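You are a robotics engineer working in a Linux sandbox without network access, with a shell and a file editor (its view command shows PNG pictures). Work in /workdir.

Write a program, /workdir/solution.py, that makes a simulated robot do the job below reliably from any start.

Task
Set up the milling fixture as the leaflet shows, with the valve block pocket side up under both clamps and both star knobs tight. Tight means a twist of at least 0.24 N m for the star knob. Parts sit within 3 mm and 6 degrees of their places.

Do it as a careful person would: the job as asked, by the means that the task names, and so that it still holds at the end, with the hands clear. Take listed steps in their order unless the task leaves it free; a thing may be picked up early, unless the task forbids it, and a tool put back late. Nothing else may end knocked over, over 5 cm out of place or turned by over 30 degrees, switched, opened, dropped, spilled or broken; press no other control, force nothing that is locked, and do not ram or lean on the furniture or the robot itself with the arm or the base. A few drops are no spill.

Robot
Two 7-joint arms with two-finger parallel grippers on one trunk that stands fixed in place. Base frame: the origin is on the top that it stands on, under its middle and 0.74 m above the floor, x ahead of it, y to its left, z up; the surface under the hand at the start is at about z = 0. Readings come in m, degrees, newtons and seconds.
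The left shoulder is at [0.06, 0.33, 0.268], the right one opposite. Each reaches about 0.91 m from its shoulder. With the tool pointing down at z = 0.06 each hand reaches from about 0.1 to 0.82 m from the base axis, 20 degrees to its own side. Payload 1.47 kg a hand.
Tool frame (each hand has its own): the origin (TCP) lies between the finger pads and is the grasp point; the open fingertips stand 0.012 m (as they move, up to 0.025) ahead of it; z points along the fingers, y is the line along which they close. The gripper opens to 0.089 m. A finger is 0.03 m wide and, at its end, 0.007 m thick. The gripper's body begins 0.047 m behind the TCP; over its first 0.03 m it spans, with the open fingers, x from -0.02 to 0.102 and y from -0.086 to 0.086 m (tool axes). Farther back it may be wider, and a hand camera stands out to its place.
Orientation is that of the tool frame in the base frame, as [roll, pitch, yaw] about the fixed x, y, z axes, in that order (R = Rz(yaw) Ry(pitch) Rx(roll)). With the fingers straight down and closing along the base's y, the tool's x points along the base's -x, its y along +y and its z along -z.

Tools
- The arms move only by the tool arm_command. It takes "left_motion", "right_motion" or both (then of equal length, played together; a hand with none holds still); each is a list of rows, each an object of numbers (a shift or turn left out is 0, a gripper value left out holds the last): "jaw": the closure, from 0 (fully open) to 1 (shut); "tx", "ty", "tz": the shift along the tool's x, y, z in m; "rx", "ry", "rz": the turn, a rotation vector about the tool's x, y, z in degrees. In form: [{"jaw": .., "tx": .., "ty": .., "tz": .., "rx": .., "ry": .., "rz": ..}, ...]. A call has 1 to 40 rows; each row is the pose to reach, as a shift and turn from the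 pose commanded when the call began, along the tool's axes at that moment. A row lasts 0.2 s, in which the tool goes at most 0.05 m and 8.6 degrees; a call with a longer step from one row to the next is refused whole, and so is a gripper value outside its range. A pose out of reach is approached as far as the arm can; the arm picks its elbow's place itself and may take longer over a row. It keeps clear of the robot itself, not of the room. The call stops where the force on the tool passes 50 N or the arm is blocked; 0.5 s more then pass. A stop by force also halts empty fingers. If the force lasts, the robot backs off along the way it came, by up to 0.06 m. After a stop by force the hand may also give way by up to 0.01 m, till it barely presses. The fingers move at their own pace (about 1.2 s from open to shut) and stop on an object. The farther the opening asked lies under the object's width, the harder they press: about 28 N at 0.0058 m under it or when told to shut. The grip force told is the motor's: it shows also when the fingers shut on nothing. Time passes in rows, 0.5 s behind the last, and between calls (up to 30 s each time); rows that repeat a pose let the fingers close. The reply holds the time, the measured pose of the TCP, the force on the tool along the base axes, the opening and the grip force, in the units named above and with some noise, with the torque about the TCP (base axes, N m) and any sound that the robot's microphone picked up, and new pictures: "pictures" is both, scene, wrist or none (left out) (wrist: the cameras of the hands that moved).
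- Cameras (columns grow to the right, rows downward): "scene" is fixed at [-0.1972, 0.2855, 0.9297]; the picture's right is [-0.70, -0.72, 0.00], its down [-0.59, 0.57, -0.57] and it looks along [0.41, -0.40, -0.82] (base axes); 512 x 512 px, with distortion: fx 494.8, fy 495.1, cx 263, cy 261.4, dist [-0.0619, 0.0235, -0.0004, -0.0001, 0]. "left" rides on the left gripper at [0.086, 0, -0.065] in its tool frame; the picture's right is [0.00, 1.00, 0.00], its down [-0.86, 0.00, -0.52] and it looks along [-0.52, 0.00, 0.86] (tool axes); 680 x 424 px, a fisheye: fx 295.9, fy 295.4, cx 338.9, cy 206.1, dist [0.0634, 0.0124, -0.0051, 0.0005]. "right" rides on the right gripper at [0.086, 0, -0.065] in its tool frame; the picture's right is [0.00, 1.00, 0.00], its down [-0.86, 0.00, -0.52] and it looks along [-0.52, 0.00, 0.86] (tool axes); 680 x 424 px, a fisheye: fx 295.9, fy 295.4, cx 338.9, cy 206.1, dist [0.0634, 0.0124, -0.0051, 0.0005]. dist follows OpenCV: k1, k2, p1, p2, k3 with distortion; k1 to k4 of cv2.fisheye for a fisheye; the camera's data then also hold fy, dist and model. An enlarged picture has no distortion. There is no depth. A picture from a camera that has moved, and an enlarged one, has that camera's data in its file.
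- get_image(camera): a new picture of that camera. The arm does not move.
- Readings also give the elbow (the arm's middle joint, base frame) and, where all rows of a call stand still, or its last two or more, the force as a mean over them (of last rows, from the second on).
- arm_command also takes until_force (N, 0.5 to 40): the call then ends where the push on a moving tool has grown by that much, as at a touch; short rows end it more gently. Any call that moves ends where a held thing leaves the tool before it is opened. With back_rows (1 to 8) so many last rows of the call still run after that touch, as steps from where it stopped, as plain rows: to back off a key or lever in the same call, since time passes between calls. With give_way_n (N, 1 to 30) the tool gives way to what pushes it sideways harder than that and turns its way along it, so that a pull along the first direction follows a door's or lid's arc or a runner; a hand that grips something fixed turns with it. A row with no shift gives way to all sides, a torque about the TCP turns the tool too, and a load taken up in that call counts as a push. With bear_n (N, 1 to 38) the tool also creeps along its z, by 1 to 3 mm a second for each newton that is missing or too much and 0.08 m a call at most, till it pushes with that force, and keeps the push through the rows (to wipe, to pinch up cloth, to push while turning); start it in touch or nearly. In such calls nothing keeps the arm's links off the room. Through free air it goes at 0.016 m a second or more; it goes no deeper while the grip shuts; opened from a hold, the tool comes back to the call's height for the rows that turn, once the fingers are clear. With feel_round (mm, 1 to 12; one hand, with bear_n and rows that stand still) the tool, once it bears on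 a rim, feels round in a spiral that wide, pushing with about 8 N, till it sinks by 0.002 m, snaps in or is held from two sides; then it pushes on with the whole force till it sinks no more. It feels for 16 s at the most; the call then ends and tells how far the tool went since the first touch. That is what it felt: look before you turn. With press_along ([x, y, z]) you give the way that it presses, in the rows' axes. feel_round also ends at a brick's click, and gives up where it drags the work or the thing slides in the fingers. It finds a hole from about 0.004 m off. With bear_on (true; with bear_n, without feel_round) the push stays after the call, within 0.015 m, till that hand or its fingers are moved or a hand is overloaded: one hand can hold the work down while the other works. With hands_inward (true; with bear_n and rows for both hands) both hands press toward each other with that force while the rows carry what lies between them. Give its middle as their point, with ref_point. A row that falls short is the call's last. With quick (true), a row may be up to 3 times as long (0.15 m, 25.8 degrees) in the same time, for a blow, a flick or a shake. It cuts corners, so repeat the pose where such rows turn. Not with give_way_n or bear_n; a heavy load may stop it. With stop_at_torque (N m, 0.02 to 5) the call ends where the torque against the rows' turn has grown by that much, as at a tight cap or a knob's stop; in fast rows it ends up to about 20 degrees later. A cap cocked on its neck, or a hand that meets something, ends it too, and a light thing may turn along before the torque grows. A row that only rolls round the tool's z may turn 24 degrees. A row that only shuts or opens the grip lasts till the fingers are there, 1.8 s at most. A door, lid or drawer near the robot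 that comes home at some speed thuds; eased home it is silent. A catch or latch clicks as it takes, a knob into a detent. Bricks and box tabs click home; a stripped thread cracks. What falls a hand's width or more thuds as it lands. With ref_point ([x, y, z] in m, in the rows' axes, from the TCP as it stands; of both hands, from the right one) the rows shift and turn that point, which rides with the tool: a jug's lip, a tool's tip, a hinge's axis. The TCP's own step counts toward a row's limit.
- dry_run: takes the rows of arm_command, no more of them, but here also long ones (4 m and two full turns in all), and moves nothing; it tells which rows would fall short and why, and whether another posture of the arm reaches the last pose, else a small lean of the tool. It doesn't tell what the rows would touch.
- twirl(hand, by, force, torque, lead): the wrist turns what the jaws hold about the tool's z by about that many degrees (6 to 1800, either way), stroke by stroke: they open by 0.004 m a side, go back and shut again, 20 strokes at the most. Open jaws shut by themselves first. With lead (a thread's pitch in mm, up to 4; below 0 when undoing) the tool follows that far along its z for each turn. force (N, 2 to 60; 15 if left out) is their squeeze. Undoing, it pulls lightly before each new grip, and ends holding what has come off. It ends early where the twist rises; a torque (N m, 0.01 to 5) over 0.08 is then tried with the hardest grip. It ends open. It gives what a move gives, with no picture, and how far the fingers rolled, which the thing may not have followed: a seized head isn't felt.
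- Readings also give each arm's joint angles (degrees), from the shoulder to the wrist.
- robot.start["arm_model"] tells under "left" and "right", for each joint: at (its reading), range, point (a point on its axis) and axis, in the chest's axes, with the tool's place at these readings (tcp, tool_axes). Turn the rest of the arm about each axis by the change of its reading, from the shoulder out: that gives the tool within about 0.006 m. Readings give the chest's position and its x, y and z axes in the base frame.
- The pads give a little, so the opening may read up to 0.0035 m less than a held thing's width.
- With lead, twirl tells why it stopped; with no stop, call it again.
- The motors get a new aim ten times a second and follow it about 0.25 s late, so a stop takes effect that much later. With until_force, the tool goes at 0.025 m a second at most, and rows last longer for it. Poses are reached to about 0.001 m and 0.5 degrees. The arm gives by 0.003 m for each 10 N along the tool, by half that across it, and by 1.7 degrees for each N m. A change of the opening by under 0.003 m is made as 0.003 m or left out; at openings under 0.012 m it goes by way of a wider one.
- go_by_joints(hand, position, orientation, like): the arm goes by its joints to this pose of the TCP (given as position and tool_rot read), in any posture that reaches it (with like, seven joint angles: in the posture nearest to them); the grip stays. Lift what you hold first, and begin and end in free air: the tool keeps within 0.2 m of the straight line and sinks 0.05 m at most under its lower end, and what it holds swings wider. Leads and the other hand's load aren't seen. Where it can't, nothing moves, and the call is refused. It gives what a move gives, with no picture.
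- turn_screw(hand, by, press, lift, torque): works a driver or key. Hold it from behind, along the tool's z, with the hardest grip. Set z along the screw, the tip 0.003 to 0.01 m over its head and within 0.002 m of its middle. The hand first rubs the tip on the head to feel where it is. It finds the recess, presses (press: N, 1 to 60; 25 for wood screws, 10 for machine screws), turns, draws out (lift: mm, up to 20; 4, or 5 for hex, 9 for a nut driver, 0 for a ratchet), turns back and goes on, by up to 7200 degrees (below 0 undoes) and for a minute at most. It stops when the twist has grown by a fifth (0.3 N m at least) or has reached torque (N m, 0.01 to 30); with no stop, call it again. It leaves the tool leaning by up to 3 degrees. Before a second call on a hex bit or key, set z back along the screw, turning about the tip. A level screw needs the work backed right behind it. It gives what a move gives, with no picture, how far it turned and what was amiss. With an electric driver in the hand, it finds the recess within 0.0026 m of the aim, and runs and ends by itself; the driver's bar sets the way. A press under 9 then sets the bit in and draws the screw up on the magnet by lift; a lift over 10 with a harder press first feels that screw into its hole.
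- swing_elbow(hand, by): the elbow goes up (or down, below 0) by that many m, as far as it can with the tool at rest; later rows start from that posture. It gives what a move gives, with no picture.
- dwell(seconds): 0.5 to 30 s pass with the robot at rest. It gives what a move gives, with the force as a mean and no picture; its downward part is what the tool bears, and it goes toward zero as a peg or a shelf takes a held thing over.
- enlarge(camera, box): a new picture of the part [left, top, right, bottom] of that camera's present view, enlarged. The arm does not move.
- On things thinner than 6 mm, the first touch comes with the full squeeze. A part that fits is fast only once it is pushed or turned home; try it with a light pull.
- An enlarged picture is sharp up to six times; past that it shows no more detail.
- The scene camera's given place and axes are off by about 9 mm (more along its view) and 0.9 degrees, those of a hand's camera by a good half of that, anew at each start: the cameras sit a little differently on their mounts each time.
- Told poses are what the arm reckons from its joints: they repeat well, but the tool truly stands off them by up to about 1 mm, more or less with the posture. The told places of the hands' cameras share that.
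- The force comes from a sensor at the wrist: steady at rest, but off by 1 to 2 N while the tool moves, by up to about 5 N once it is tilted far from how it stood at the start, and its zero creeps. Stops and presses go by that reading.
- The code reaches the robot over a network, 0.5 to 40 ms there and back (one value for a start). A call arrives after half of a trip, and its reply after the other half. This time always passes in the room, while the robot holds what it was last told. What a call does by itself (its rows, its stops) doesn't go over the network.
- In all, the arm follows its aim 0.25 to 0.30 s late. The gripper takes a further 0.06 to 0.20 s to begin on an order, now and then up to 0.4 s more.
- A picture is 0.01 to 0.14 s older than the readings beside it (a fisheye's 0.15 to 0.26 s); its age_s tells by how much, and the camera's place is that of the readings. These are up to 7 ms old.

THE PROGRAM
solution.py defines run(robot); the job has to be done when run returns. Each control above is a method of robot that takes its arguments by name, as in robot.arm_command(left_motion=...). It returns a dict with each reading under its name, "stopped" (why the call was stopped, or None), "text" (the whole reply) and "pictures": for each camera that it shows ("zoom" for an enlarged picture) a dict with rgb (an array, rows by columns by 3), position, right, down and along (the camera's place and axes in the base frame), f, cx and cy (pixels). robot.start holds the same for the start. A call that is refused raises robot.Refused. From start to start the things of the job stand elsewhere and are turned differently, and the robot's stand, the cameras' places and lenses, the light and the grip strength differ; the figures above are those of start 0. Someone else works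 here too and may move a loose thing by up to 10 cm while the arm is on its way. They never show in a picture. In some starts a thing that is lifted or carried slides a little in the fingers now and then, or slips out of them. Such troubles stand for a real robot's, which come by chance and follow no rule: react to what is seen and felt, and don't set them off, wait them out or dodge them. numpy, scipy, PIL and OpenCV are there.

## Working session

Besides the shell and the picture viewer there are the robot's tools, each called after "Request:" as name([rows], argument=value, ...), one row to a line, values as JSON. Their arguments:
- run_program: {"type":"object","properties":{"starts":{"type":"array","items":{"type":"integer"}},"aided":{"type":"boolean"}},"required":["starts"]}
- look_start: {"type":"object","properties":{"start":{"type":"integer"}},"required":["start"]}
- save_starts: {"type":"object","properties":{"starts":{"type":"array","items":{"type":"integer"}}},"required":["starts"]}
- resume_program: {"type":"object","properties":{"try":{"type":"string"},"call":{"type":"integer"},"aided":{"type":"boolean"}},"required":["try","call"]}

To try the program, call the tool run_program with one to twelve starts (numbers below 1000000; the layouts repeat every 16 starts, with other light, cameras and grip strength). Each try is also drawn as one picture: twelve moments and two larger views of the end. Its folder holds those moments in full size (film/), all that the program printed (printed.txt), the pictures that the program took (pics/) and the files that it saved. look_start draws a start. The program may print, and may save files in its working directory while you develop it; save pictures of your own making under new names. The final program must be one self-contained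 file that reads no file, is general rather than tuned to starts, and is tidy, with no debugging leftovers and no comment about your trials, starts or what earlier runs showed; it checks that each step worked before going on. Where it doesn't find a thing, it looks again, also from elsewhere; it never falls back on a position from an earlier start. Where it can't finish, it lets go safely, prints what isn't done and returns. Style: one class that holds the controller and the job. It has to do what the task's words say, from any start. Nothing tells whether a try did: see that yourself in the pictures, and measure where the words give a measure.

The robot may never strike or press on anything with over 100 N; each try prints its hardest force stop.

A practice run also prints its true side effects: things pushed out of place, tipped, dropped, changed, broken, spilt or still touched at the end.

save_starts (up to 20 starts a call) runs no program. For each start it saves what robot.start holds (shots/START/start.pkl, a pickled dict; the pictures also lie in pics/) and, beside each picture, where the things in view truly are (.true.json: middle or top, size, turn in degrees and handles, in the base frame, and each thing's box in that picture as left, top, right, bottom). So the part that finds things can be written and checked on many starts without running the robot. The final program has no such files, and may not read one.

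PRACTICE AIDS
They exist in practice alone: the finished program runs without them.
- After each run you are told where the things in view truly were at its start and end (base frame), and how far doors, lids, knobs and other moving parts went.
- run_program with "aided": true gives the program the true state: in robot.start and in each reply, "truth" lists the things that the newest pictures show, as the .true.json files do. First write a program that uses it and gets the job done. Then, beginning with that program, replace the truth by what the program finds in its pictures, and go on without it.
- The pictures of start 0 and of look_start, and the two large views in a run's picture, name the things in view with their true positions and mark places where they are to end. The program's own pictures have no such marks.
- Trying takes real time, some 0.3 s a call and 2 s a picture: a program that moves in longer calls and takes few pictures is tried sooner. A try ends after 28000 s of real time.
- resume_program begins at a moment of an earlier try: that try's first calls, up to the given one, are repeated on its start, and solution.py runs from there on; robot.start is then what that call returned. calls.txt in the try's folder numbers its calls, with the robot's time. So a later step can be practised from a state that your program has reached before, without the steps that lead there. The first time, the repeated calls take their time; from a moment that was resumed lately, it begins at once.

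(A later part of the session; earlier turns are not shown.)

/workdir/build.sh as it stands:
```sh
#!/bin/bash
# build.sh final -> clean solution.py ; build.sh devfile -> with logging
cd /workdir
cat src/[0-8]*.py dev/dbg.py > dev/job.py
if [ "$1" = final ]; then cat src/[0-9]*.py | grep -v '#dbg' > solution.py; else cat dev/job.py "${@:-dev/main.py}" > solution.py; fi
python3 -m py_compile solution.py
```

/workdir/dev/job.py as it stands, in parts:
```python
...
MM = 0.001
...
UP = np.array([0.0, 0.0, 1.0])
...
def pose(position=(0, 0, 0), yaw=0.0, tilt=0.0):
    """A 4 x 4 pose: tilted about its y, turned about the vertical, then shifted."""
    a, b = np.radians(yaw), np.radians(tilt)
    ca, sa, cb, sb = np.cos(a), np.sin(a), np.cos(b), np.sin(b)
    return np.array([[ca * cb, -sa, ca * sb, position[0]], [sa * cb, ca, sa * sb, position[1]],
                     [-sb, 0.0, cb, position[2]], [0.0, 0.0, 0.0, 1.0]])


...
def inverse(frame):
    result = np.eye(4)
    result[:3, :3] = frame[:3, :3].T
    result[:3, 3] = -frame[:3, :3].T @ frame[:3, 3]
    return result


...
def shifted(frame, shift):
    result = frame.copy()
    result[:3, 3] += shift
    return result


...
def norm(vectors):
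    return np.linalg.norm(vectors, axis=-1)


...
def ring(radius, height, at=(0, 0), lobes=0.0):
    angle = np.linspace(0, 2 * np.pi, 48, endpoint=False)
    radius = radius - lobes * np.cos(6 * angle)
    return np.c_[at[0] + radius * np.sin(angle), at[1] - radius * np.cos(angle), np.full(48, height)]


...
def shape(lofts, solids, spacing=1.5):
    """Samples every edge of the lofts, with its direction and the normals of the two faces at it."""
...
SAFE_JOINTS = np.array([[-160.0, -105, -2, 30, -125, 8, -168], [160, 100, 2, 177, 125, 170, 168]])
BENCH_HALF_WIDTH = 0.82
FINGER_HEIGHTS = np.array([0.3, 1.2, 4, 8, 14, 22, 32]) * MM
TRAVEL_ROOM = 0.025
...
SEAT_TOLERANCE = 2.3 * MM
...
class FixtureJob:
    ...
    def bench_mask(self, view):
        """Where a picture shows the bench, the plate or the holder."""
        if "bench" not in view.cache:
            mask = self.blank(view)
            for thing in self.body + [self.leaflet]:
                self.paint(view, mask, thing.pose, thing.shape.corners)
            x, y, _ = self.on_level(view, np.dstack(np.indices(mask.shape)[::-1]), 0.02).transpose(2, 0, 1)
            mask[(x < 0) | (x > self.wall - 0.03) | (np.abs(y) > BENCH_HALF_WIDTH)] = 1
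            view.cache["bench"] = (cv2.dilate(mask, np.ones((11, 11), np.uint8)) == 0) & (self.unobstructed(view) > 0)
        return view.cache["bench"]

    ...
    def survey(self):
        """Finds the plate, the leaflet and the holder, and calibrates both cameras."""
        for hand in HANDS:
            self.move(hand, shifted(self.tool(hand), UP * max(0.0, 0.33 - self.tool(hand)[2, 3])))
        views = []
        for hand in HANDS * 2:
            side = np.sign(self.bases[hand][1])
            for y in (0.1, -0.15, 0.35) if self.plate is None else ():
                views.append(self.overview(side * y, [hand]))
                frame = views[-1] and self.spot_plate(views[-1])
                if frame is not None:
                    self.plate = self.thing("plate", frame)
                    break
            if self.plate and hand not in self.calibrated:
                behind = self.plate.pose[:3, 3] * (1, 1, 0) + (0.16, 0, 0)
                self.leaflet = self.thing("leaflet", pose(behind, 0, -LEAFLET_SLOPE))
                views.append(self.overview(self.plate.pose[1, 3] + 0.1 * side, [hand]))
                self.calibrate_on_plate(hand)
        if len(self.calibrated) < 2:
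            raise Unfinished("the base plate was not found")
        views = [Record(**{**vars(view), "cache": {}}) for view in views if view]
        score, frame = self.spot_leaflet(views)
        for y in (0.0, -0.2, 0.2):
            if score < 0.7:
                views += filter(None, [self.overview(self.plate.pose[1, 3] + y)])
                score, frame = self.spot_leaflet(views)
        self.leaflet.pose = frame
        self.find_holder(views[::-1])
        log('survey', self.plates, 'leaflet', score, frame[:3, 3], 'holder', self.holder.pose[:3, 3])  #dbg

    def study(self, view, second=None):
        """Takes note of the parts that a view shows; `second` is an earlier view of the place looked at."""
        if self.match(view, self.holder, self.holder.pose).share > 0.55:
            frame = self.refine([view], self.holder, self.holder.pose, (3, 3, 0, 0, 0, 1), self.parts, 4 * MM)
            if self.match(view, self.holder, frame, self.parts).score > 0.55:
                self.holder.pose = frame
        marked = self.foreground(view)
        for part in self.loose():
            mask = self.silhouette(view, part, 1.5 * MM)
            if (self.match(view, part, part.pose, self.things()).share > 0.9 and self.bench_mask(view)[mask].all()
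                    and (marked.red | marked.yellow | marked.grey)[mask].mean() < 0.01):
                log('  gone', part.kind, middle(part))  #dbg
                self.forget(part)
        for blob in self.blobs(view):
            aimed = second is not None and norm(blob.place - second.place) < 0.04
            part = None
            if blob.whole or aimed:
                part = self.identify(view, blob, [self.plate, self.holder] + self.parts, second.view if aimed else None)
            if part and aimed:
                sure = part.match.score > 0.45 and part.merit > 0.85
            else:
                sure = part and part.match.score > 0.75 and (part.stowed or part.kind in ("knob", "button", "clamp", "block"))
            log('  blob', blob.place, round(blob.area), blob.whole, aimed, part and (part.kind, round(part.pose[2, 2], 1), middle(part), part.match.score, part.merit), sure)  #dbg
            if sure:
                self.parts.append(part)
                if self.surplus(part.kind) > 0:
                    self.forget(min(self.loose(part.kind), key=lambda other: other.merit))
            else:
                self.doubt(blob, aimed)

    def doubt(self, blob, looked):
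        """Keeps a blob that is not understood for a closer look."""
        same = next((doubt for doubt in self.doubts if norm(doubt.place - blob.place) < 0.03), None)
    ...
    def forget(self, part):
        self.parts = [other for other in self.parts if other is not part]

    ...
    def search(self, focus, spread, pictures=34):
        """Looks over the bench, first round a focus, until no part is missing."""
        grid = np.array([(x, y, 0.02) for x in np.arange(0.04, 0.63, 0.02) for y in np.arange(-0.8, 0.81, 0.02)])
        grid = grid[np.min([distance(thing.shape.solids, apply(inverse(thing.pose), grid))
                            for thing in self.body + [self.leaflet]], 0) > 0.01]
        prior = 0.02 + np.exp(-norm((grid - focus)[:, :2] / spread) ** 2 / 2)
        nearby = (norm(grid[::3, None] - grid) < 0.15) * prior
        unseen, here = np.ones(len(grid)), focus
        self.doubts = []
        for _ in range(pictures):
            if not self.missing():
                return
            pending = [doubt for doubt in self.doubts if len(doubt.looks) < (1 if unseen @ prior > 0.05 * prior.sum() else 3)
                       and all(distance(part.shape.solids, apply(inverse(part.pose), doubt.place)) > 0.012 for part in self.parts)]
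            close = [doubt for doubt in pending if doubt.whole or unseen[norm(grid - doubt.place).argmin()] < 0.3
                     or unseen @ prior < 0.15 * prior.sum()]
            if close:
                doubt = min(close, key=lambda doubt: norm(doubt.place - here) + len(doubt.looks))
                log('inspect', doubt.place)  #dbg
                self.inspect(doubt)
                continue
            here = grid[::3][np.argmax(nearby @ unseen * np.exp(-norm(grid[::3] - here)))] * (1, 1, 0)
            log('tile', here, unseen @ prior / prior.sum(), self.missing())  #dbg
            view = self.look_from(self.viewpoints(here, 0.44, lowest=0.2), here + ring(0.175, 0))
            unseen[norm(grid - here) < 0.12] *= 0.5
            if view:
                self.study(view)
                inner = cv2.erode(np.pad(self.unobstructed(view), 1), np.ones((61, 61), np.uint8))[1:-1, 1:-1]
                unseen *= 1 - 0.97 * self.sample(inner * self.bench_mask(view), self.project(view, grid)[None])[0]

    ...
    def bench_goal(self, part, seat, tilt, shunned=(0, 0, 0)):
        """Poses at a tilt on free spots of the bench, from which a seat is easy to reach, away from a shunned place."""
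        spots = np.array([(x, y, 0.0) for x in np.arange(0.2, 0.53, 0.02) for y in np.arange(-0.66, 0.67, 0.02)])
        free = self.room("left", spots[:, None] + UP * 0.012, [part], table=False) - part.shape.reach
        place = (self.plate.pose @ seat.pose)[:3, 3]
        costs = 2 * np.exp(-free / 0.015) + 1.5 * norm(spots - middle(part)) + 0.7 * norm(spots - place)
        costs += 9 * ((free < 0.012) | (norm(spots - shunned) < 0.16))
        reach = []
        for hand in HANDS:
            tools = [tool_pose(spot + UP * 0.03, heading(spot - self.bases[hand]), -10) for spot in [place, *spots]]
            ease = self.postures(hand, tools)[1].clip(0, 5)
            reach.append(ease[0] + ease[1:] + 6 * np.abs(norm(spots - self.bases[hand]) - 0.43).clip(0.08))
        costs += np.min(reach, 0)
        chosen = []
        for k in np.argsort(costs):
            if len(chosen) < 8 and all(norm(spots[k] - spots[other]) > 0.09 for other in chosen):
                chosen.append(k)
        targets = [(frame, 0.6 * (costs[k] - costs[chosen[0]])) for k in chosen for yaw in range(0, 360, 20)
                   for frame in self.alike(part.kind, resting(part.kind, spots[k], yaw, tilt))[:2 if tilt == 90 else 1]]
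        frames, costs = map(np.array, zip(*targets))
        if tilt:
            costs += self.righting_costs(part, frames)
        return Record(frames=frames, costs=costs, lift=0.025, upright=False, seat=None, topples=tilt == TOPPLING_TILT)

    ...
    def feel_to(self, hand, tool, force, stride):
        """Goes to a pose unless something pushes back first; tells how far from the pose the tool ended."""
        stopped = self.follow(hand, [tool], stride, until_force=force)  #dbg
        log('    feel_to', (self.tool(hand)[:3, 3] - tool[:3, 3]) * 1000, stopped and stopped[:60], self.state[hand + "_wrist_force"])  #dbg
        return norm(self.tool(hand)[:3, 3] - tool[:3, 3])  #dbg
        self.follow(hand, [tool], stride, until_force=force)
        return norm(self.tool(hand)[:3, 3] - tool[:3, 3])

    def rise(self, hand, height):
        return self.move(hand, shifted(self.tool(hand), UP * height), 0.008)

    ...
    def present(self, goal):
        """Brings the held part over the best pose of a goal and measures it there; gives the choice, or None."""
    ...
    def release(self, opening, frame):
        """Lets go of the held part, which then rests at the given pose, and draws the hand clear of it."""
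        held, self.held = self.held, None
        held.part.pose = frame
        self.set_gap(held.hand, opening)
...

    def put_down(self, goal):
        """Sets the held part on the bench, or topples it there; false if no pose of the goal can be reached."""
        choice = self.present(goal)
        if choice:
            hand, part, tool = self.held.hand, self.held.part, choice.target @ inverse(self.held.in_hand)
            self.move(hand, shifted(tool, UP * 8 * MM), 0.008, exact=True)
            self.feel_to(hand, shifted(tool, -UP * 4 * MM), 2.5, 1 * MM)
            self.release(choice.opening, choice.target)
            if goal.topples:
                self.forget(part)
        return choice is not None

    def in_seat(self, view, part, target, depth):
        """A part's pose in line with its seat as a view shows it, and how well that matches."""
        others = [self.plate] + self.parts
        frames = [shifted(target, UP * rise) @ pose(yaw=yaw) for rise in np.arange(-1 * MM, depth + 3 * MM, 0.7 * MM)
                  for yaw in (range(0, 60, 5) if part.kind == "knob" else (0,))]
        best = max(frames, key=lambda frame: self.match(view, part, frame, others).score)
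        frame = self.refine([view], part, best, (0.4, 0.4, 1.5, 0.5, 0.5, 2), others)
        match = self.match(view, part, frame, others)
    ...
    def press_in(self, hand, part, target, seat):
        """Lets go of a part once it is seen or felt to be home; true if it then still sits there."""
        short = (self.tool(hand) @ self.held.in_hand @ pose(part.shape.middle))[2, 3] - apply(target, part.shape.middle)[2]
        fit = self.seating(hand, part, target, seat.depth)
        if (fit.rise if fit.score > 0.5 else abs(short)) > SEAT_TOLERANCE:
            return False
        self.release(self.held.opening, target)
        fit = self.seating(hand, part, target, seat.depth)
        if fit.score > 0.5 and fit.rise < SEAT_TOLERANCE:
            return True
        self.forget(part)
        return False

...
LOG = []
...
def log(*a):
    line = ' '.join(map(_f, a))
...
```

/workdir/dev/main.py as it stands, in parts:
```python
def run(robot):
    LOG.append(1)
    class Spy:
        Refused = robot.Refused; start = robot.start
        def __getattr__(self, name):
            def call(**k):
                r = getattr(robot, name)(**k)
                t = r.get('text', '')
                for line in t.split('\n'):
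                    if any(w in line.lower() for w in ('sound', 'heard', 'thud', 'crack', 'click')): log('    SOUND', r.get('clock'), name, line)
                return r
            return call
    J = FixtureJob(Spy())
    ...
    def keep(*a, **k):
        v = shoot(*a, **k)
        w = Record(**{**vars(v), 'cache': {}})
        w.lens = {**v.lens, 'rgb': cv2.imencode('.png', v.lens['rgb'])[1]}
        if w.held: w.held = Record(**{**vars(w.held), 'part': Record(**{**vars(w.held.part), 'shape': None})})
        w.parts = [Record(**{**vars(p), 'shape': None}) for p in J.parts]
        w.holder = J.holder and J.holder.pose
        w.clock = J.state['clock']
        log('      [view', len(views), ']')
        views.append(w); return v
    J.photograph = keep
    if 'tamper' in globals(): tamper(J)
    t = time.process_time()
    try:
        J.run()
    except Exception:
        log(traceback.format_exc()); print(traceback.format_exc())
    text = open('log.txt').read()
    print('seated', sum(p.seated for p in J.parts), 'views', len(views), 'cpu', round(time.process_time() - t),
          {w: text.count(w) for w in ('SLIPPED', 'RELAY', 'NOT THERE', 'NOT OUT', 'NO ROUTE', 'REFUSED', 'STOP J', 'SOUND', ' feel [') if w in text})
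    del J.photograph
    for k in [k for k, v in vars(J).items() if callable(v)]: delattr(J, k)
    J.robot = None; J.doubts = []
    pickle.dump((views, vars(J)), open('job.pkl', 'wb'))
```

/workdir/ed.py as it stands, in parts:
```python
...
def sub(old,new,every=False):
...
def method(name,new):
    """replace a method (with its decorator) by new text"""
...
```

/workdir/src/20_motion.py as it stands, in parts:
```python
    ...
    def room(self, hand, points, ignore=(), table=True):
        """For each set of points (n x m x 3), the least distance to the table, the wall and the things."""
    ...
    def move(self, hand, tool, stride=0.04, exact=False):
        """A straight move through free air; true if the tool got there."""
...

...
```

View /workdir/tmp/a.png

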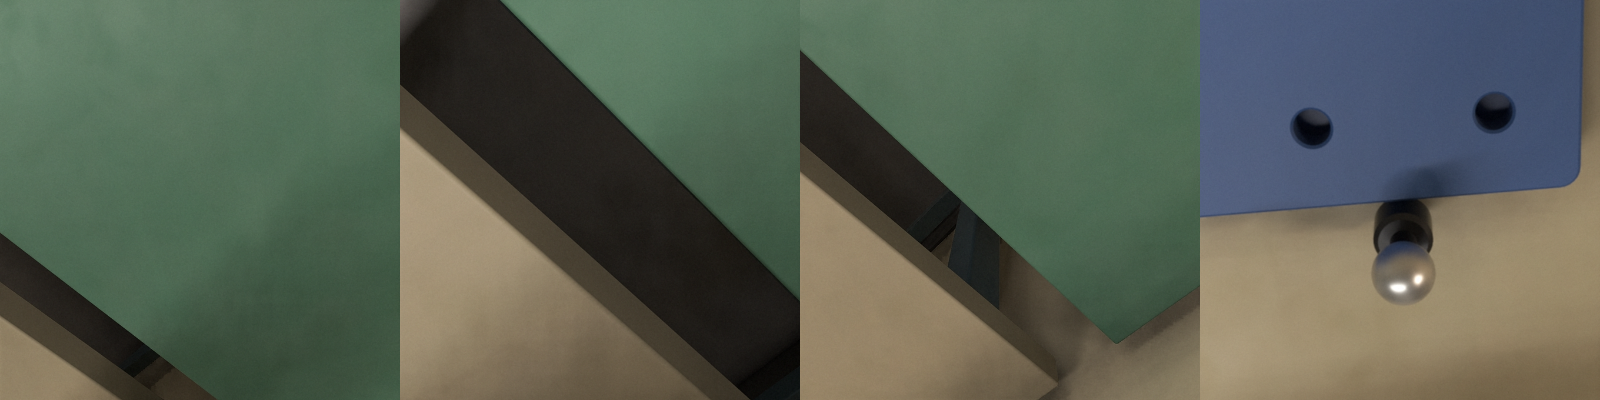

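```bash
cd /workdir && python3 - <<'E'
from ed import *
sub('''BENCH_HALF_WIDTH = 0.82
''','''BENCH_HALF_WIDTH = 0.67
WALL_BEHIND_PLATE = 0.42
''')
sub('''(np.abs(y) > BENCH_HALF_WIDTH)] = 1''','''(np.abs(y - self.plate.pose[1, 3]) > BENCH_HALF_WIDTH)] = 1''')
sub('''        grid = np.array([(x, y, 0.02) for x in np.arange(0.04, 0.63, 0.02) for y in np.arange(-0.8, 0.81, 0.02)])
''','''        grid = np.array([(x, self.plate.pose[1, 3] + y, 0.02) for x in np.arange(0.02, self.wall - 0.06, 0.02)
                         for y in np.arange(0.03 - BENCH_HALF_WIDTH, BENCH_HALF_WIDTH - 0.02, 0.02)])
''')
sub('''        views = [Record(**{**vars(view), "cache": {}}) for view in views if view]
''','''        self.wall = self.plate.pose[0, 3] + WALL_BEHIND_PLATE
        views = [Record(**{**vars(view), "cache": {}}) for view in views if view]
''')
sub('''                self.doubt(blob, aimed)
''','''                self.doubt(blob, aimed)
        for other in [view] + [doubt.view for doubt in self.doubts]:
            other.cache = {key: other.cache[key] for key in ("open", "bench") if key in other.cache}
''')
sub('''        spots = np.array([(x, y, 0.0) for x in np.arange(0.2, 0.53, 0.02) for y in np.arange(-0.66, 0.67, 0.02)])
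        free = self.room("left", spots[:, None] + UP * 0.012, [part], table=False) - part.shape.reach
''','''        spots = np.array([(x, self.plate.pose[1, 3] + y, 0.0) for x in np.arange(0.2, 0.53, 0.02) for y in np.arange(-0.5, 0.51, 0.02)])
        footprint = np.concatenate([ring(part.shape.reach * share, 0.012)[::3] for share in (0.2, 0.6, 1)])
        free = self.room("left", spots[:, None] + footprint, [part], table=False)
''')
method('put_down','''    def put_down(self, goal):
        """Sets the held part on the bench, or topples it there; false if no pose of the goal can be reached."""
        hand, part = self.held.hand, self.held.part
        for last in (False, False, True):
            choice = self.present(goal)
            if choice is None:
                return False
            tool = choice.target @ inverse(self.held.in_hand)
            self.move(hand, shifted(tool, UP * (goal.lift - 3 * MM)), 0.008, exact=True)
            self.feel_to(hand, shifted(tool, -UP * 4 * MM), 3, 1.5 * MM)
            if last or self.tool(hand)[2, 3] - tool[2, 3] < 4 * MM:
                break
            self.rise(hand, goal.lift)
            goal.costs = goal.costs + 9 * (norm(goal.frames[:, :3, 3] - choice.target[:3, 3]) < 0.06)
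        self.release(choice.opening, choice.target)
        if goal.topples:
            self.forget(part)
        return True
''')
sub('''        if (fit.rise if fit.score > 0.5 else abs(short)) > SEAT_TOLERANCE:
            return False''','''        if (fit.rise if fit.score > 0.6 else max(short, -short - 4 * MM)) > SEAT_TOLERANCE:
            return False''')
E
python3 - <<'E'
s=open('/workdir/dev/main.py').read()
s=s.replace("    LOG.append(1)\n","    LOG.append(1)\n    import faulthandler, resource\n    hang = open('hang.txt', 'w')\n")
s=s.replace("                r = getattr(robot, name)(**k)\n","                faulthandler.dump_traceback_later(240, file=hang)\n                r = getattr(robot, name)(**k)\n")
s=s.replace("log('      [view', len(views), ']')","log('      [view', len(views), ']', resource.getrusage(0).ru_maxrss // 1000, 'MB')")
s=s.replace("'cpu', round(time.process_time() - t),","'cpu', round(time.process_time() - t), 'MB', resource.getrusage(0).ru_maxrss // 1000,")
s=s.replace("    text = open('log.txt').read()\n","    faulthandler.cancel_dump_traceback_later()\n    text = open('log.txt').read()\n")
s=s.replace("'SOUND', ' feel [')","'SOUND', ' feel [', 'NUDGE', 'BLOCKER', 'in hand again')")
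open('/workdir/dev/main.py','w').write(s)
E
./build.sh; grep -h "in hand" runs/019_*/log.txt runs/022_*/log.txt runs/023_*/log.txt runs/024_*/log.txt | python3 -c "
import sys,re,numpy as np
n=0
for l in sys.stdin:
    v=np.array(re.findall(r'-?\d+\.?\d*(?:e-?\d+)?',l),float); n+=1
    if max(abs(v[0]),abs(v[2]))>1.5 or abs(v[4])>3 or v[6]<0.55: print(l.strip())
print(n)"
```

```text
in hand [-0.7538  0.3699 -0.5328 -0.0118  0.2709 -0.0031] 0.2864
in hand [ 0.3141  0.1388 -0.2742 -0.0591  1.0795 -0.062 ] 0.425
in hand again [-1.3207  0.2014  2.3149 -0.0554 -0.1163 -0.0409] 0.7342
in hand [ 0.044  -0.1065  0.364   0.0061 -0.7704  0.005 ] 0.404
in hand again [ 5.0289 -0.2414 -5.9774 -0.0312  9.9868 -0.0245] 0.6695
in hand [ 0.0011  0.0745 -0.1249  0.0133 -0.1188  0.0099] 0.3308
in hand again [ -0.4017  -0.137   -0.6015   0.061  -17.6775   0.0442] 0.6809
in hand again [-5.229  -0.9698  3.9865 -0.0925  6.4843 -0.0942] 0.8145
in hand [ 0.2846 -0.2935  0.2928  0.0105  0.0465 -0.    ] 0.3806
in hand [-0.0123 -0.1118  0.3447 -0.0952 -0.122  -0.0007] 0.3022
in hand again [-0.3042 -1.3095  0.1135 -0.3387 -1.8256 -0.0079] 0.5481
in hand [ 0.2307 -0.2518  0.2566 -0.0011  0.9875 -0.0128] 0.3338
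in hand again [-1.451  -1.5652  1.9726  0.068   0.5988  0.2318] 0.686
in hand [-0.3298  0.3544 -0.0437  0.0208 -0.8195 -0.0011] 0.5324
in hand again [-0.3298  0.3544 -0.0437  0.0208 -0.8195 -0.0011] 0.5324
in hand [-0.4861 -0.706   0.5958 -0.1767 -0.8963  0.0468] 0.5069
in hand again [-0.4861 -0.706   0.5958 -0.1767 -0.8963  0.0468] 0.5069
in hand [-0.8098  0.1555  0.1691 -0.0783 -1.132   0.0311] 0.3937
in hand again [-0.5827 -1.0968 -1.4795  0.1937  7.4719  0.022 ] 0.4955
in hand [ 0.1084  0.3977  0.5602 -0.0193 -0.0956  0.0633] 0.4664
in hand again [ 0.1084  0.3977  0.5602 -0.0193 -0.0956  0.0633] 0.4664
in hand [ 0.229  -0.0919  0.2222  0.0305  0.3655 -0.0159] 0.1795
in hand again [ -5.3816  -1.2901  -9.2678   0.0286 -39.4714   0.0135] 0.3176
in hand [-0.4304 -0.9576 -0.6684 -0.082  -0.6542  0.0299] 0.3982
in hand again [-0.4304 -0.9576 -0.6684 -0.082  -0.6542  0.0299] 0.3982
in hand [ 0.6518  0.5057 -1.6084 -0.1126  0.2399  0.0743] 0.7416
in hand [ 0.1112  0.222   0.1374 -0.0219 -0.0328  0.0169] 0.3487
in hand [ 0.6463  0.5476  0.2867  0.1083 -0.6073  0.0392] 0.4274
in hand [ 0.5044 -0.5661 -0.1255  0.3212 -0.3209  0.0044] 0.3575
in hand again [-0.0326 -0.6288 -2.4736  0.1205 36.3003 -0.0359] 0.6141
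in hand [ 0.2093 -0.1949  0.1705  0.0053 -0.1702  0.0006] 0.2631
in hand [-0.0422 -0.0282  0.0829  0.0399  0.0206 -0.0314] 0.4225
in hand again [-1.0621  0.0297  1.0469  0.216   5.6782 -0.1503] 0.5335
in hand [ 0.1654 -0.0547  0.2538  0.0892  0.0361 -0.0666] 0.5231
in hand again [ 0.1654 -0.0547  0.2538  0.0892  0.0361 -0.0666] 0.5231
in hand again [-1.7527  1.2938  0.1373 -0.1276  2.9803  0.0962] 0.7549
in hand [-0.6127 -0.3005 -0.5977  0.1224  0.2859 -0.0657] 0.4613
in hand again [-1.8567 -1.1007  1.6101  0.0181  6.0017  0.0192] 0.6618
in hand [0.3585 0.5934 0.3447 0.066  0.1297 0.0576] 0.2194
in hand again [ 1.7836  1.9141 -0.1927 -0.0113  0.1813 -0.0809] 0.8316
in hand [-0.0488  0.7237 -1.6188  0.0858 -0.7604  0.0159] 0.7591
227
```

```bash
cd /workdir && ls && wc -l src/*.py && cat build.sh && cat src/00_head.py src/10_init.py
```

```text
L
__pycache__
build.sh
dev
ed.py
pics
runs
shots
solution.py
src
start0
tmp
   332 src/00_head.py
    62 src/10_init.py
   272 src/20_motion.py
    72 src/30_camera.py
   204 src/35_edges.py
   118 src/40_furniture.py
   136 src/42_parts.py
   168 src/45_survey.py
   266 src/50_plan.py
   272 src/60_handle.py
   102 src/70_job.py
     4 src/99_run.py
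  2008 total
#!/bin/bash
# build.sh final -> clean solution.py ; build.sh devfile -> with logging
cd /workdir
cat src/[0-8]*.py dev/dbg.py > dev/job.py
if [ "$1" = final ]; then cat src/[0-9]*.py | grep -v '#dbg' > solution.py; else cat dev/job.py "${@:-dev/main.py}" > solution.py; fi
python3 -m py_compile solution.py
"""Sets up the milling fixture as its leaflet shows.

The hand cameras are calibrated on the hole pattern of the base plate, and every thing is found by
fitting the edges of its model to the pictures.  Each part is then picked, measured in the hand, lowered
onto its seat under force control and checked.  A part that lies the wrong way up, or where no grasp
suits its seat, is first put down again on a free spot.  Lengths are in m, angles in degrees.
"""
from types import SimpleNamespace as Record

import cv2
import numpy as np
from scipy.optimize import least_squares
from scipy.spatial.transform import Rotation

MM = 0.001
HANDS = ("left", "right")
UP = np.array([0.0, 0.0, 1.0])


# ---------------------------------------------------------------------------------------------- poses

def pose(position=(0, 0, 0), yaw=0.0, tilt=0.0):
    """A 4 x 4 pose: tilted about its y, turned about the vertical, then shifted."""
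    a, b = np.radians(yaw), np.radians(tilt)
    ca, sa, cb, sb = np.cos(a), np.sin(a), np.cos(b), np.sin(b)
    return np.array([[ca * cb, -sa, ca * sb, position[0]], [sa * cb, ca, sa * sb, position[1]],
                     [-sb, 0.0, cb, position[2]], [0.0, 0.0, 0.0, 1.0]])


def twist(values):
    """The pose made of a shift (first three values) and a rotation vector in radians."""
    result = np.eye(4)
    result[:3, :3] = Rotation.from_rotvec(values[3:]).as_matrix()
    result[:3, 3] = values[:3]
    return result


def untwist(frame):
    return np.r_[frame[:3, 3], Rotation.from_matrix(frame[:3, :3]).as_rotvec()]


def inverse(frame):
    result = np.eye(4)
    result[:3, :3] = frame[:3, :3].T
    result[:3, 3] = -frame[:3, :3].T @ frame[:3, 3]
    return result


def apply(frame, points):
    return np.asarray(points) @ frame[:3, :3].T + frame[:3, 3]


def shifted(frame, shift):
    result = frame.copy()
    result[:3, 3] += shift
    return result


def backed(tool, way):
    """A tool pose drawn back along its fingers."""
    return shifted(tool, -way * tool[:3, 2])


def tool_pose(position, yaw, lean=0.0):
    """Fingers down with the camera on the side `yaw`; a positive lean raises the camera's side."""
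    return pose(position, yaw) @ np.diag([1.0, -1.0, -1.0, 1.0]) @ pose(tilt=lean)


def yaw_and_lean(tool):
    yaw = np.degrees(np.arctan2(tool[0, 1], -tool[1, 1]))
    return yaw, np.degrees(np.arctan2(tool[2, 0], -tool[2, 2]))


def heading(vector):
    return np.degrees(np.arctan2(vector[1], vector[0]))


def wrap(angle):
    return (angle + 180.0) % 360.0 - 180.0


def norm(vectors):
    return np.linalg.norm(vectors, axis=-1)


def unit(vectors):
    return vectors / (norm(vectors)[..., None] + 1e-12)


# --------------------------------------------------------------------------------------------- shapes
# Shapes are written in mm.  A loft is a stack of rings; a solid is a rounded box, for clearance and sight.

def ring(radius, height, at=(0, 0), lobes=0.0):
    angle = np.linspace(0, 2 * np.pi, 48, endpoint=False)
    radius = radius - lobes * np.cos(6 * angle)
    return np.c_[at[0] + radius * np.sin(angle), at[1] - radius * np.cos(angle), np.full(48, height)]


def lathe(*profile, at=(0, 0)):
    return np.array([ring(radius, height, at) for radius, height in profile])


def bore(x, y, radius, top):
    """The mouth of a hole, out to the edge of its chamfer."""
    return lathe((radius + 1, top), (radius, top), (radius - 1, top - 1), at=(x, y))


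def through_bore(x, y, radius, top):
    return [bore(x, y, radius, top), (bore(x, y, radius, top) * (1, 1, -1) + (0, 0, top))[::-1]]


def prism(outline, bottom, top, chamfer):
    outline = np.array(outline, float)
    inset = outline * (1 - chamfer / np.abs(outline).max(0))
    layers = ((inset / 9, bottom), (inset, bottom), (outline, bottom + chamfer), (outline, top - chamfer),
              (inset, top), (inset / 9, top))
    return np.array([np.c_[xy, np.full(len(xy), height)] for xy, height in layers])


def rounded(half_x, half_y, radius):
    return [(sx * (half_x - radius) + radius * np.cos(a), sy * (half_y - radius) + radius * np.sin(a))
            for k, (sx, sy) in enumerate(((1, 1), (-1, 1), (-1, -1), (1, -1)))
            for a in (k + np.linspace(0, 1, 5)) * np.pi / 2]


def cylinder(radius, bottom, top, at=(0, 0)):
    return at[0], at[1], 0, 0, radius, bottom, top


def box(half_x, half_y, bottom, top, at=(0, 0), radius=0):
    return at[0], at[1], half_x - radius, half_y - radius, radius, bottom, top


def box_points(ranges, spacing=1e3):
    """Points on the faces of a box given in mm; only its corners unless a spacing is given."""
    axes = [np.linspace(a, b, int(np.ceil(abs(b - a) / spacing)) + 1) for a, b in ranges]
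    grid = np.stack(np.meshgrid(*axes, indexing="ij"), -1)
    outer = np.ones(grid.shape[:3], bool)
    outer[1:-1, 1:-1, 1:-1] = False
    return grid[outer] * MM



LINK_BALL = 0.07 * unit(box_points(((-1, 1),) * 3, 1))


def shape(lofts, solids, spacing=1.5):
    """Samples every edge of the lofts, with its direction and the normals of the two faces at it."""
    edges = []
    for rings in lofts:
        ahead = np.roll(rings, -1, 1)
        faces = unit(np.cross(ahead[:-1] - rings[1:], ahead[1:] - rings[:-1]))
        for group in ((rings[1:-1], ahead[1:-1], faces[:-1], faces[1:]),
                      (rings[:-1], rings[1:], np.roll(faces, 1, 1), faces)):
            edges.append(np.stack(group, 2).reshape(-1, 4, 3))
    edges = np.concatenate(edges or [np.zeros((0, 4, 3))])
    edges = edges[(edges[:, 2] * edges[:, 3]).sum(1) < 0.9999]
    length = norm(edges[:, 1] - edges[:, 0])
    count = np.ceil(length / spacing).astype(int)
    index = np.repeat(np.arange(len(edges)), count)
    share = (np.arange(len(index)) - (np.cumsum(count) - count)[index] + 0.5) / count[index]
    start, end, one, other = edges[index].transpose(1, 0, 2)
    solids = np.array(solids, float) * MM
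    corners = [np.concatenate([ring(r, z, (x + sx * hx, y + sy * hy))[::4] for z in (z0, z1)
                               for sx, sy in ((1, 1), (-1, 1), (-1, -1), (1, -1))])
               for x, y, hx, hy, r, z0, z1 in solids]
    corners = [np.unique(points.round(5), axis=0) for points in corners]
    hull = np.concatenate(corners)
    skin = box_points(np.c_[hull.min(0), hull.max(0)] / MM, 7)
    skin = np.r_[hull, skin[distance(solids, skin) < MM]]
    return Record(points=(start + share[:, None] * (end - start)) * MM, tangents=unit(end - start),
                  one=one, other=other, sharp=(one * other).sum(1) < 0.85, length=(length / count)[index],
                  solids=solids, corners=corners, hull=hull, skin=skin, middle=(hull.min(0) + hull.max(0)) / 2,
                  reach=norm(hull.max(0) - hull.min(0)) / 2)


def distance(solids, points):
    """Signed distance from points (in the solids' frame) to the nearest of the solids."""
    result = np.inf
    for x, y, half_x, half_y, radius, bottom, top in solids:
        a, b = np.abs(points[..., 0] - x) - half_x, np.abs(points[..., 1] - y) - half_y
        flat = np.hypot(np.maximum(a, 0), np.maximum(b, 0)) + np.minimum(np.maximum(a, b), 0) - radius
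        tall = np.maximum(bottom - points[..., 2], points[..., 2] - top)
        result = np.minimum(result, np.hypot(np.maximum(flat, 0), np.maximum(tall, 0))
                            + np.minimum(np.maximum(flat, tall), 0))
    return result


def pin_shape(radius):
    return shape([lathe((0.1, 0), (radius - 1.2, 0), (radius, 1.2), (radius, 44.8), (radius - 1.2, 46), (0.1, 46))],
                 [cylinder(radius, 0, 46)])


PLATE_TOP = 30
PLATE_HOLES = ((0, -56, 6), (54, 18, 6), (54, -18, 6), (-54, 0, 6), (-26, 12, 5.2), (24, 12, 7.3),
               (116, 0, 6), (-116, 0, 6))
PLATE_SCREWS = ((122, 58), (122, -58), (-122, 58), (-122, -58))
PLATE_MARKS = np.array([(x, y, PLATE_TOP, r) for x, y, r in PLATE_HOLES] + [(x, y, PLATE_TOP + 1, 6.3) for x, y in PLATE_SCREWS]) * MM
STUDS = ((84, 0), (-84, 0))
STUD_TOP = 92.5
HOLDER_TOP = 20
PEG_TOP = 29
HOLDER_FLOOR = 6
HOLDER_PEGS = ((-78, 58), (-26, 58))
HOLDER_HOLES = tuple((x, y) for y in (0, -58) for x in (-78, -26, 26, 78))
SPIGOT = ((0.1, 0), (4, 0), (5, 1), (5, 13))
SPHERE = tuple((9 * np.sin(a), 46 - 9 * np.cos(a)) for a in np.linspace(0.46, 3.13, 13))

SHAPES = {
    "plate": shape([prism(rounded(140, 75, 8), 8, PLATE_TOP, 1)]
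                   + [np.r_[bore(x, y, r, PLATE_TOP), [ring(r - 1, PLATE_TOP - 2, (x, y))]] for x, y, r in PLATE_HOLES]
                   + [lathe((4, PLATE_TOP), (4, STUD_TOP - 1), (3, STUD_TOP), (0.1, STUD_TOP), at=at) for at in STUDS],
                   [box(140, 75, 0, PLATE_TOP, radius=8)] + [cylinder(4, PLATE_TOP, STUD_TOP, at) for at in STUDS]
                   + [cylinder(6.5, PLATE_TOP, PLATE_TOP + 4, at) for at in PLATE_SCREWS], 4),
    "holder": shape([prism(rounded(103, 83, 6), 0, HOLDER_TOP, 1)]
                    + [bore(x, y, 5.9, HOLDER_TOP) for x, y in HOLDER_HOLES],
                    [box(103, 83, 0, HOLDER_TOP, radius=6)] + [cylinder(7.5, 0, PEG_TOP, at) for at in HOLDER_PEGS], 4),
    "leaflet": shape([prism([(0, -210), (297, -210), (297, 210), (0, 210)], -1, 0, 0.01)],
                     [box(152, 212, -50, 0, at=(146, 0)), box(8, 212, -10, 7), box(85, 212, -120, 0, at=(145, 0)),
                      box(35, 212, -170, 0, at=(115, 0))], 6),
    "button": shape([lathe(*SPIGOT, (7.5, 13), (8, 13.5), (8, 24), (7, 25), (0.1, 25))],
                    [cylinder(5, 0, 13), cylinder(8, 13, 25)]),
    "thick pin": pin_shape(6),
    "thin pin": pin_shape(4),
    "post": shape([lathe(*SPIGOT, (9.5, 13), (10, 13.5), (10, 48.3), (9.3, 49), (4, 49), (4, 54.5), (2.5, 56),
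                         (0.1, 56))], [cylinder(5, 0, 13), cylinder(10, 13, 49), cylinder(4, 49, 56)]),
    "ball": shape([lathe(*SPIGOT, (8.5, 13), (9, 13.5), (9, 25), (7, 27), (4, 27), *SPHERE)],
                  [cylinder(5, 0, 13), cylinder(9, 13, 26), cylinder(4, 26, 40), cylinder(6, 39, 55),
                   cylinder(9, 43, 49)]),
    "washer": shape([lathe((4.3, 3), (4.3, 1), (5.3, 0), (11.2, 0), (12, 0.8), (12, 5.2), (11.2, 6), (5.3, 6),
                           (4.3, 5), (4.3, 3))], [cylinder(12, 0, 6)]),
    "knob": shape([np.array([ring(0.1, 0), ring(4.5, 0), ring(8.3, 0), ring(8.8, 0.5), ring(8.8, 14.6),
                             *(ring(r, z, lobes=1.87) for r, z in ((15.2, 14.6), (17.8, 17.2), (17.8, 25.2), (16, 28.1))),
                             ring(0.1, 28.1)])],
                  [cylinder(9, 0, 14), cylinder(17.5, 14, 28)]),
    "clamp": shape([prism([(38, -7), (38, 7), (24, 14), (-38, 14), (-38, -14), (24, -14)], 0, 12, 0.6),
                    *through_bore(-26, 0, 5.3, 12), *through_bore(6, 0, 5.3, 12)],
                   [box(32, 14, 0, 12, at=(-6, 0)), box(38, 7, 0, 12)], 2),
    "block": shape([prism(rounded(65, 28, 3), 0, 24, 0.8), bore(0, -9, 14, 24), *through_bore(24, 12, 7.3, 24),
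                    *through_bore(-26, 12, 5.3, 24)], [box(65, 28, 0, 24, radius=3)], 3),
    "column": shape([], [cylinder(64, 0, 12), cylinder(56, 0, 215), cylinder(66, 205, 335)]),
    "mast": shape([], [cylinder(51, 0, 65), cylinder(44, 65, 120), box(85, 30, 100, 145, at=(-32, 0)),
                       box(45, 22, 145, 700, at=(-45, 0))]),
    # Guards are the spaces round the robot's body that it keeps its own hands out of.
    "column guard": shape([], [cylinder(65, 0, 13), cylinder(58, 0, 40), cylinder(67, 30, 110, at=(18, 0)),
                               cylinder(69, 100, 215, at=(1, 0)), cylinder(82, 190, 335)]),
    "mast guard": shape([], [cylinder(66, 0, 120), box(100, 45, 85, 160, at=(-32, 0), radius=15),
                             box(60, 37, 145, 700, at=(-45, 0), radius=15)]),
    **{f"{hand} arm guard": shape([], [box(82, 111, 190, 500, at=(0, 38 * side), radius=56),
                                       box(330, 100, 400, 720, at=(250, 0), radius=60)])
       for hand, side in zip(HANDS, (-1, 1))},
}

# The tilts at which each part comes to rest, and the angle after which it repeats about its own axis.
RESTS = {"button": (0, 90, 180), "thick pin": (0, 90), "thin pin": (0, 90), "post": (0, 90, 180), "ball": (0, 90),
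         "washer": (0,), "knob": (0, 61, 90, 180), "clamp": (0,), "block": (0, 180)}
PERIODS = {"knob": 60, "clamp": 360, "block": 360}


# The job: the parts in the leaflet's order.  A seat has its pose on the plate (mm, yaw), and the depth
# over which the part slides into it.
SEATS = (("button", (54, 18, 17), 0, 13), ("button", (54, -18, 17), 0, 13), ("button", (-54, 0, 17), 0, 13),
         ("thick pin", (24, 12, 16), 0, 14), ("thin pin", (-26, 12, 16), 0, 14), ("block", (0, 0, 42), 0, 20),
         ("post", (116, 0, 17), 0, 13), ("post", (-116, 0, 17), 0, 13),
         ("clamp", (90, 0, 66), 180, STUD_TOP - 66), ("clamp", (-90, 0, 66), 0, STUD_TOP - 66),
         ("washer", (84, 0, 78), 0, STUD_TOP - 78), ("washer", (-84, 0, 78), 0, STUD_TOP - 78),
         ("knob", (84, 0, 84), 0, STUD_TOP - 84), ("knob", (-84, 0, 84), 0, STUD_TOP - 84), ("ball", (0, -56, 17), 0, 13))


def grip(width, xs, zs, frame=np.eye(4), cost=0.0):
    """A way to take a part: the fingers close along the y of a frame in it, on the given lines and heights (mm)."""
    return Record(width=width * MM, frame=frame, cost=cost, touch=np.array([(x, 0, z) for x in xs for z in zs]) * MM)


def end_grips(length):
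    return [grip(length, (-2, 0, 2), range(-2, 3), pose((0, 0, length * MM / 2), tilt=tilt) @ pose(tilt=-90) @ pose(yaw=90), 2.5)
            for tilt in (0, 180)]


GRIPS = {
    "button": [grip(16, [0], range(14, 25)), grip(10, [0], range(1, 13), cost=0.8)] + end_grips(25),
    "thick pin": [grip(12, [0], range(2, 45))] + end_grips(46),
    "thin pin": [grip(8, [0], range(2, 45))] + end_grips(46),
    "post": [grip(20, [0], range(14, 49))] + end_grips(56),
    "ball": [grip(18, [0], [*range(14, 26), 45, 46, 47])] + end_grips(55),
    "washer": [grip(24, [0], range(1, 6))],
    "knob": [grip(34.7, (-9, 9), range(17, 26))],
    "clamp": [grip(28, range(-37, 24, 4), range(1, 12), pose(yaw=0)), grip(28, range(-23, 38, 4), range(1, 12), pose(yaw=180))]
             + [grip(76, (-6, 0, 6), range(1, 12), pose(yaw=yaw), 2.0) for yaw in (90, -90)],
    "block": [grip(56, range(-60, 61, 5), range(1, 24, 2), pose(yaw=yaw)) for yaw in (0, 180)],
}


def resting(kind, place, yaw, tilt):
    """The pose of a part that rests with its middle over a place."""
    frame = pose(yaw=yaw, tilt=tilt) @ pose(yaw=30 if kind == "knob" and tilt % 180 else 0)
    model = SHAPES[kind]
    return shifted(frame, np.asarray(place) - np.r_[apply(frame, model.middle)[:2], apply(frame, model.hull)[:, 2].min()])


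def middle(thing):
    return apply(thing.pose, thing.shape.middle)


def overlap(one, other):
    """How deep two things reach into each other."""
    return -min(distance(b.shape.solids, apply(inverse(b.pose) @ a.pose, np.r_[a.shape.skin, a.shape.points[::7], [a.shape.middle]])).min()
                for a, b in ((one, other), (other, one)))


# The gripper: fingertip travel, and the boxes (x, y and z ranges in the tool frame, mm) that make up the hand.
FULL_GAP = 0.089
PAD_HALF_WIDTH = 0.015
PAD_LENGTH = 0.040
HAND_BOXES = (((-26, 32), (-50, 50), (-80, -46)), ((-38, 38), (-50, 50), (-170, -80)),
              ((-60, -30), (-18, 18), (-122, -78)), ((70, 108), (-18, 18), (-100, -64)),
              ((30, 75), (-10, 10), (-128, -84)), ((-46, 46), (-46, 46), (-300, -170)))


def fingertip(gap):
    """How far the fingertips stand ahead of the TCP at an opening."""
    return np.sqrt(0.055 ** 2 - (gap / 2 - 0.009) ** 2) - 0.0297


def finger_boxes(gap):
    tip, inner = fingertip(gap) / MM, gap / 2 / MM
    boxes = (((-15, 15), (inner, inner + 7), (tip - 9, tip)), ((-15, 15), (inner, inner + 12.5), (tip - 40, tip - 9)),
             ((-15, 15), (inner, inner + 17), (tip - 55, tip - 40)),
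             ((-9, 9), (inner + 10, inner + 34), (tip - 75, tip - 50)),
             ((-9, 9), (inner + 20, min(inner + 51, 86)), (tip - 90, tip - 60)))
    return [(x, (side * y[0], side * y[1]), z) for x, y, z in boxes for side in (1, -1)]

# Joint angles that are comfortable, and those beyond which no pose is planned.
EASY_JOINTS = np.array([[-100.0, -55, -1, 50, -70, 35, -125], [100, 60, 1, 155, 70, 130, 125]])
SAFE_JOINTS = np.array([[-160.0, -105, -2, 30, -125, 8, -168], [160, 100, 2, 177, 125, 170, 168]])
BENCH_HALF_WIDTH = 0.67
WALL_BEHIND_PLATE = 0.42
FINGER_HEIGHTS = np.array([0.3, 1.2, 4, 8, 14, 22, 32]) * MM
TRAVEL_ROOM = 0.025
CARRY_HEIGHT = 0.072
SWING_HEIGHT = 0.17
SEAT_TOLERANCE = 2.3 * MM
KNOB_TORQUE = 0.4
KNOB_PITCH = 1.25
HOVER = 0.018
PULL_OUT = 0.028
PARK_AZIMUTH = 120
TOPPLING_TILT = 122
RAY_STEPS = np.array([2, 4, 6.5, 9, 12, 16, 20, 25, 30, 36, 43, 51, 60, 70]) * MM
EDGE_TRUST = 0.2
LENS_FIELD = np.radians(61)
LEAFLET_SLOPE = 62
# Views of the plate for calibration: where along it to aim, from how far, and at what slant.
CALIBRATION_VIEWS = ((0, 0.40, 0), (0.08, 0.30, 25), (-0.08, 0.30, 25), (-0.07, 0.26, 5), (0.07, 0.26, 5),
                     (0, 0.36, 25), (0, 0.32, 10), (0, 0.44, 15))

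Unfinished = RuntimeError
Slipped = InterruptedError


class FixtureJob:
    """The controller of the two arms, and the job that they do."""

    def __init__(self, robot):
        self.robot = robot
        self.state = start = robot.start
        self.arms = start["arm_model"]
        self.chest = pose(start["chest position"])
        self.chest[:3, :3] = np.array(start["chest axes"]).T
        self.bases = {hand: apply(self.chest, self.arms[hand]["point"][0]) * (1, 1, 0) for hand in HANDS}
        self.lenses = {hand: start["pictures"][hand] for hand in HANDS}
        self.mounts = {hand: inverse(self.tool(hand)) @ self.told_camera(self.lenses[hand]) for hand in HANDS}
        self.mount_errors = {hand: np.eye(4) for hand in HANDS}
        self.calibrated = set()
        self.hand_clouds = {}
        self.parked = set()
        self.held = None
        self.wall = 0.70
        self.body = [self.thing("mast", np.eye(4))] + [self.thing("column", pose(base)) for base in self.bases.values()]
        self.guards = [self.thing(thing.kind + " guard", thing.pose) for thing in self.body]
        self.parked_arms = {hand: self.thing(f"{hand} arm guard", pose(base, PARK_AZIMUTH * np.sign(base[1])))
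                            for hand, base in self.bases.items()}
        self.plate = self.holder = self.leaflet = None
        self.plates = {}
        self.bench_colours = {}
        self.parts = []
        self.doubts = []
        self.failures = []
        self.phantoms = []

    @staticmethod
    def thing(kind, frame):
        return Record(kind=kind, shape=SHAPES[kind], pose=frame, seated=False, stowed=False, merit=0.0)
```

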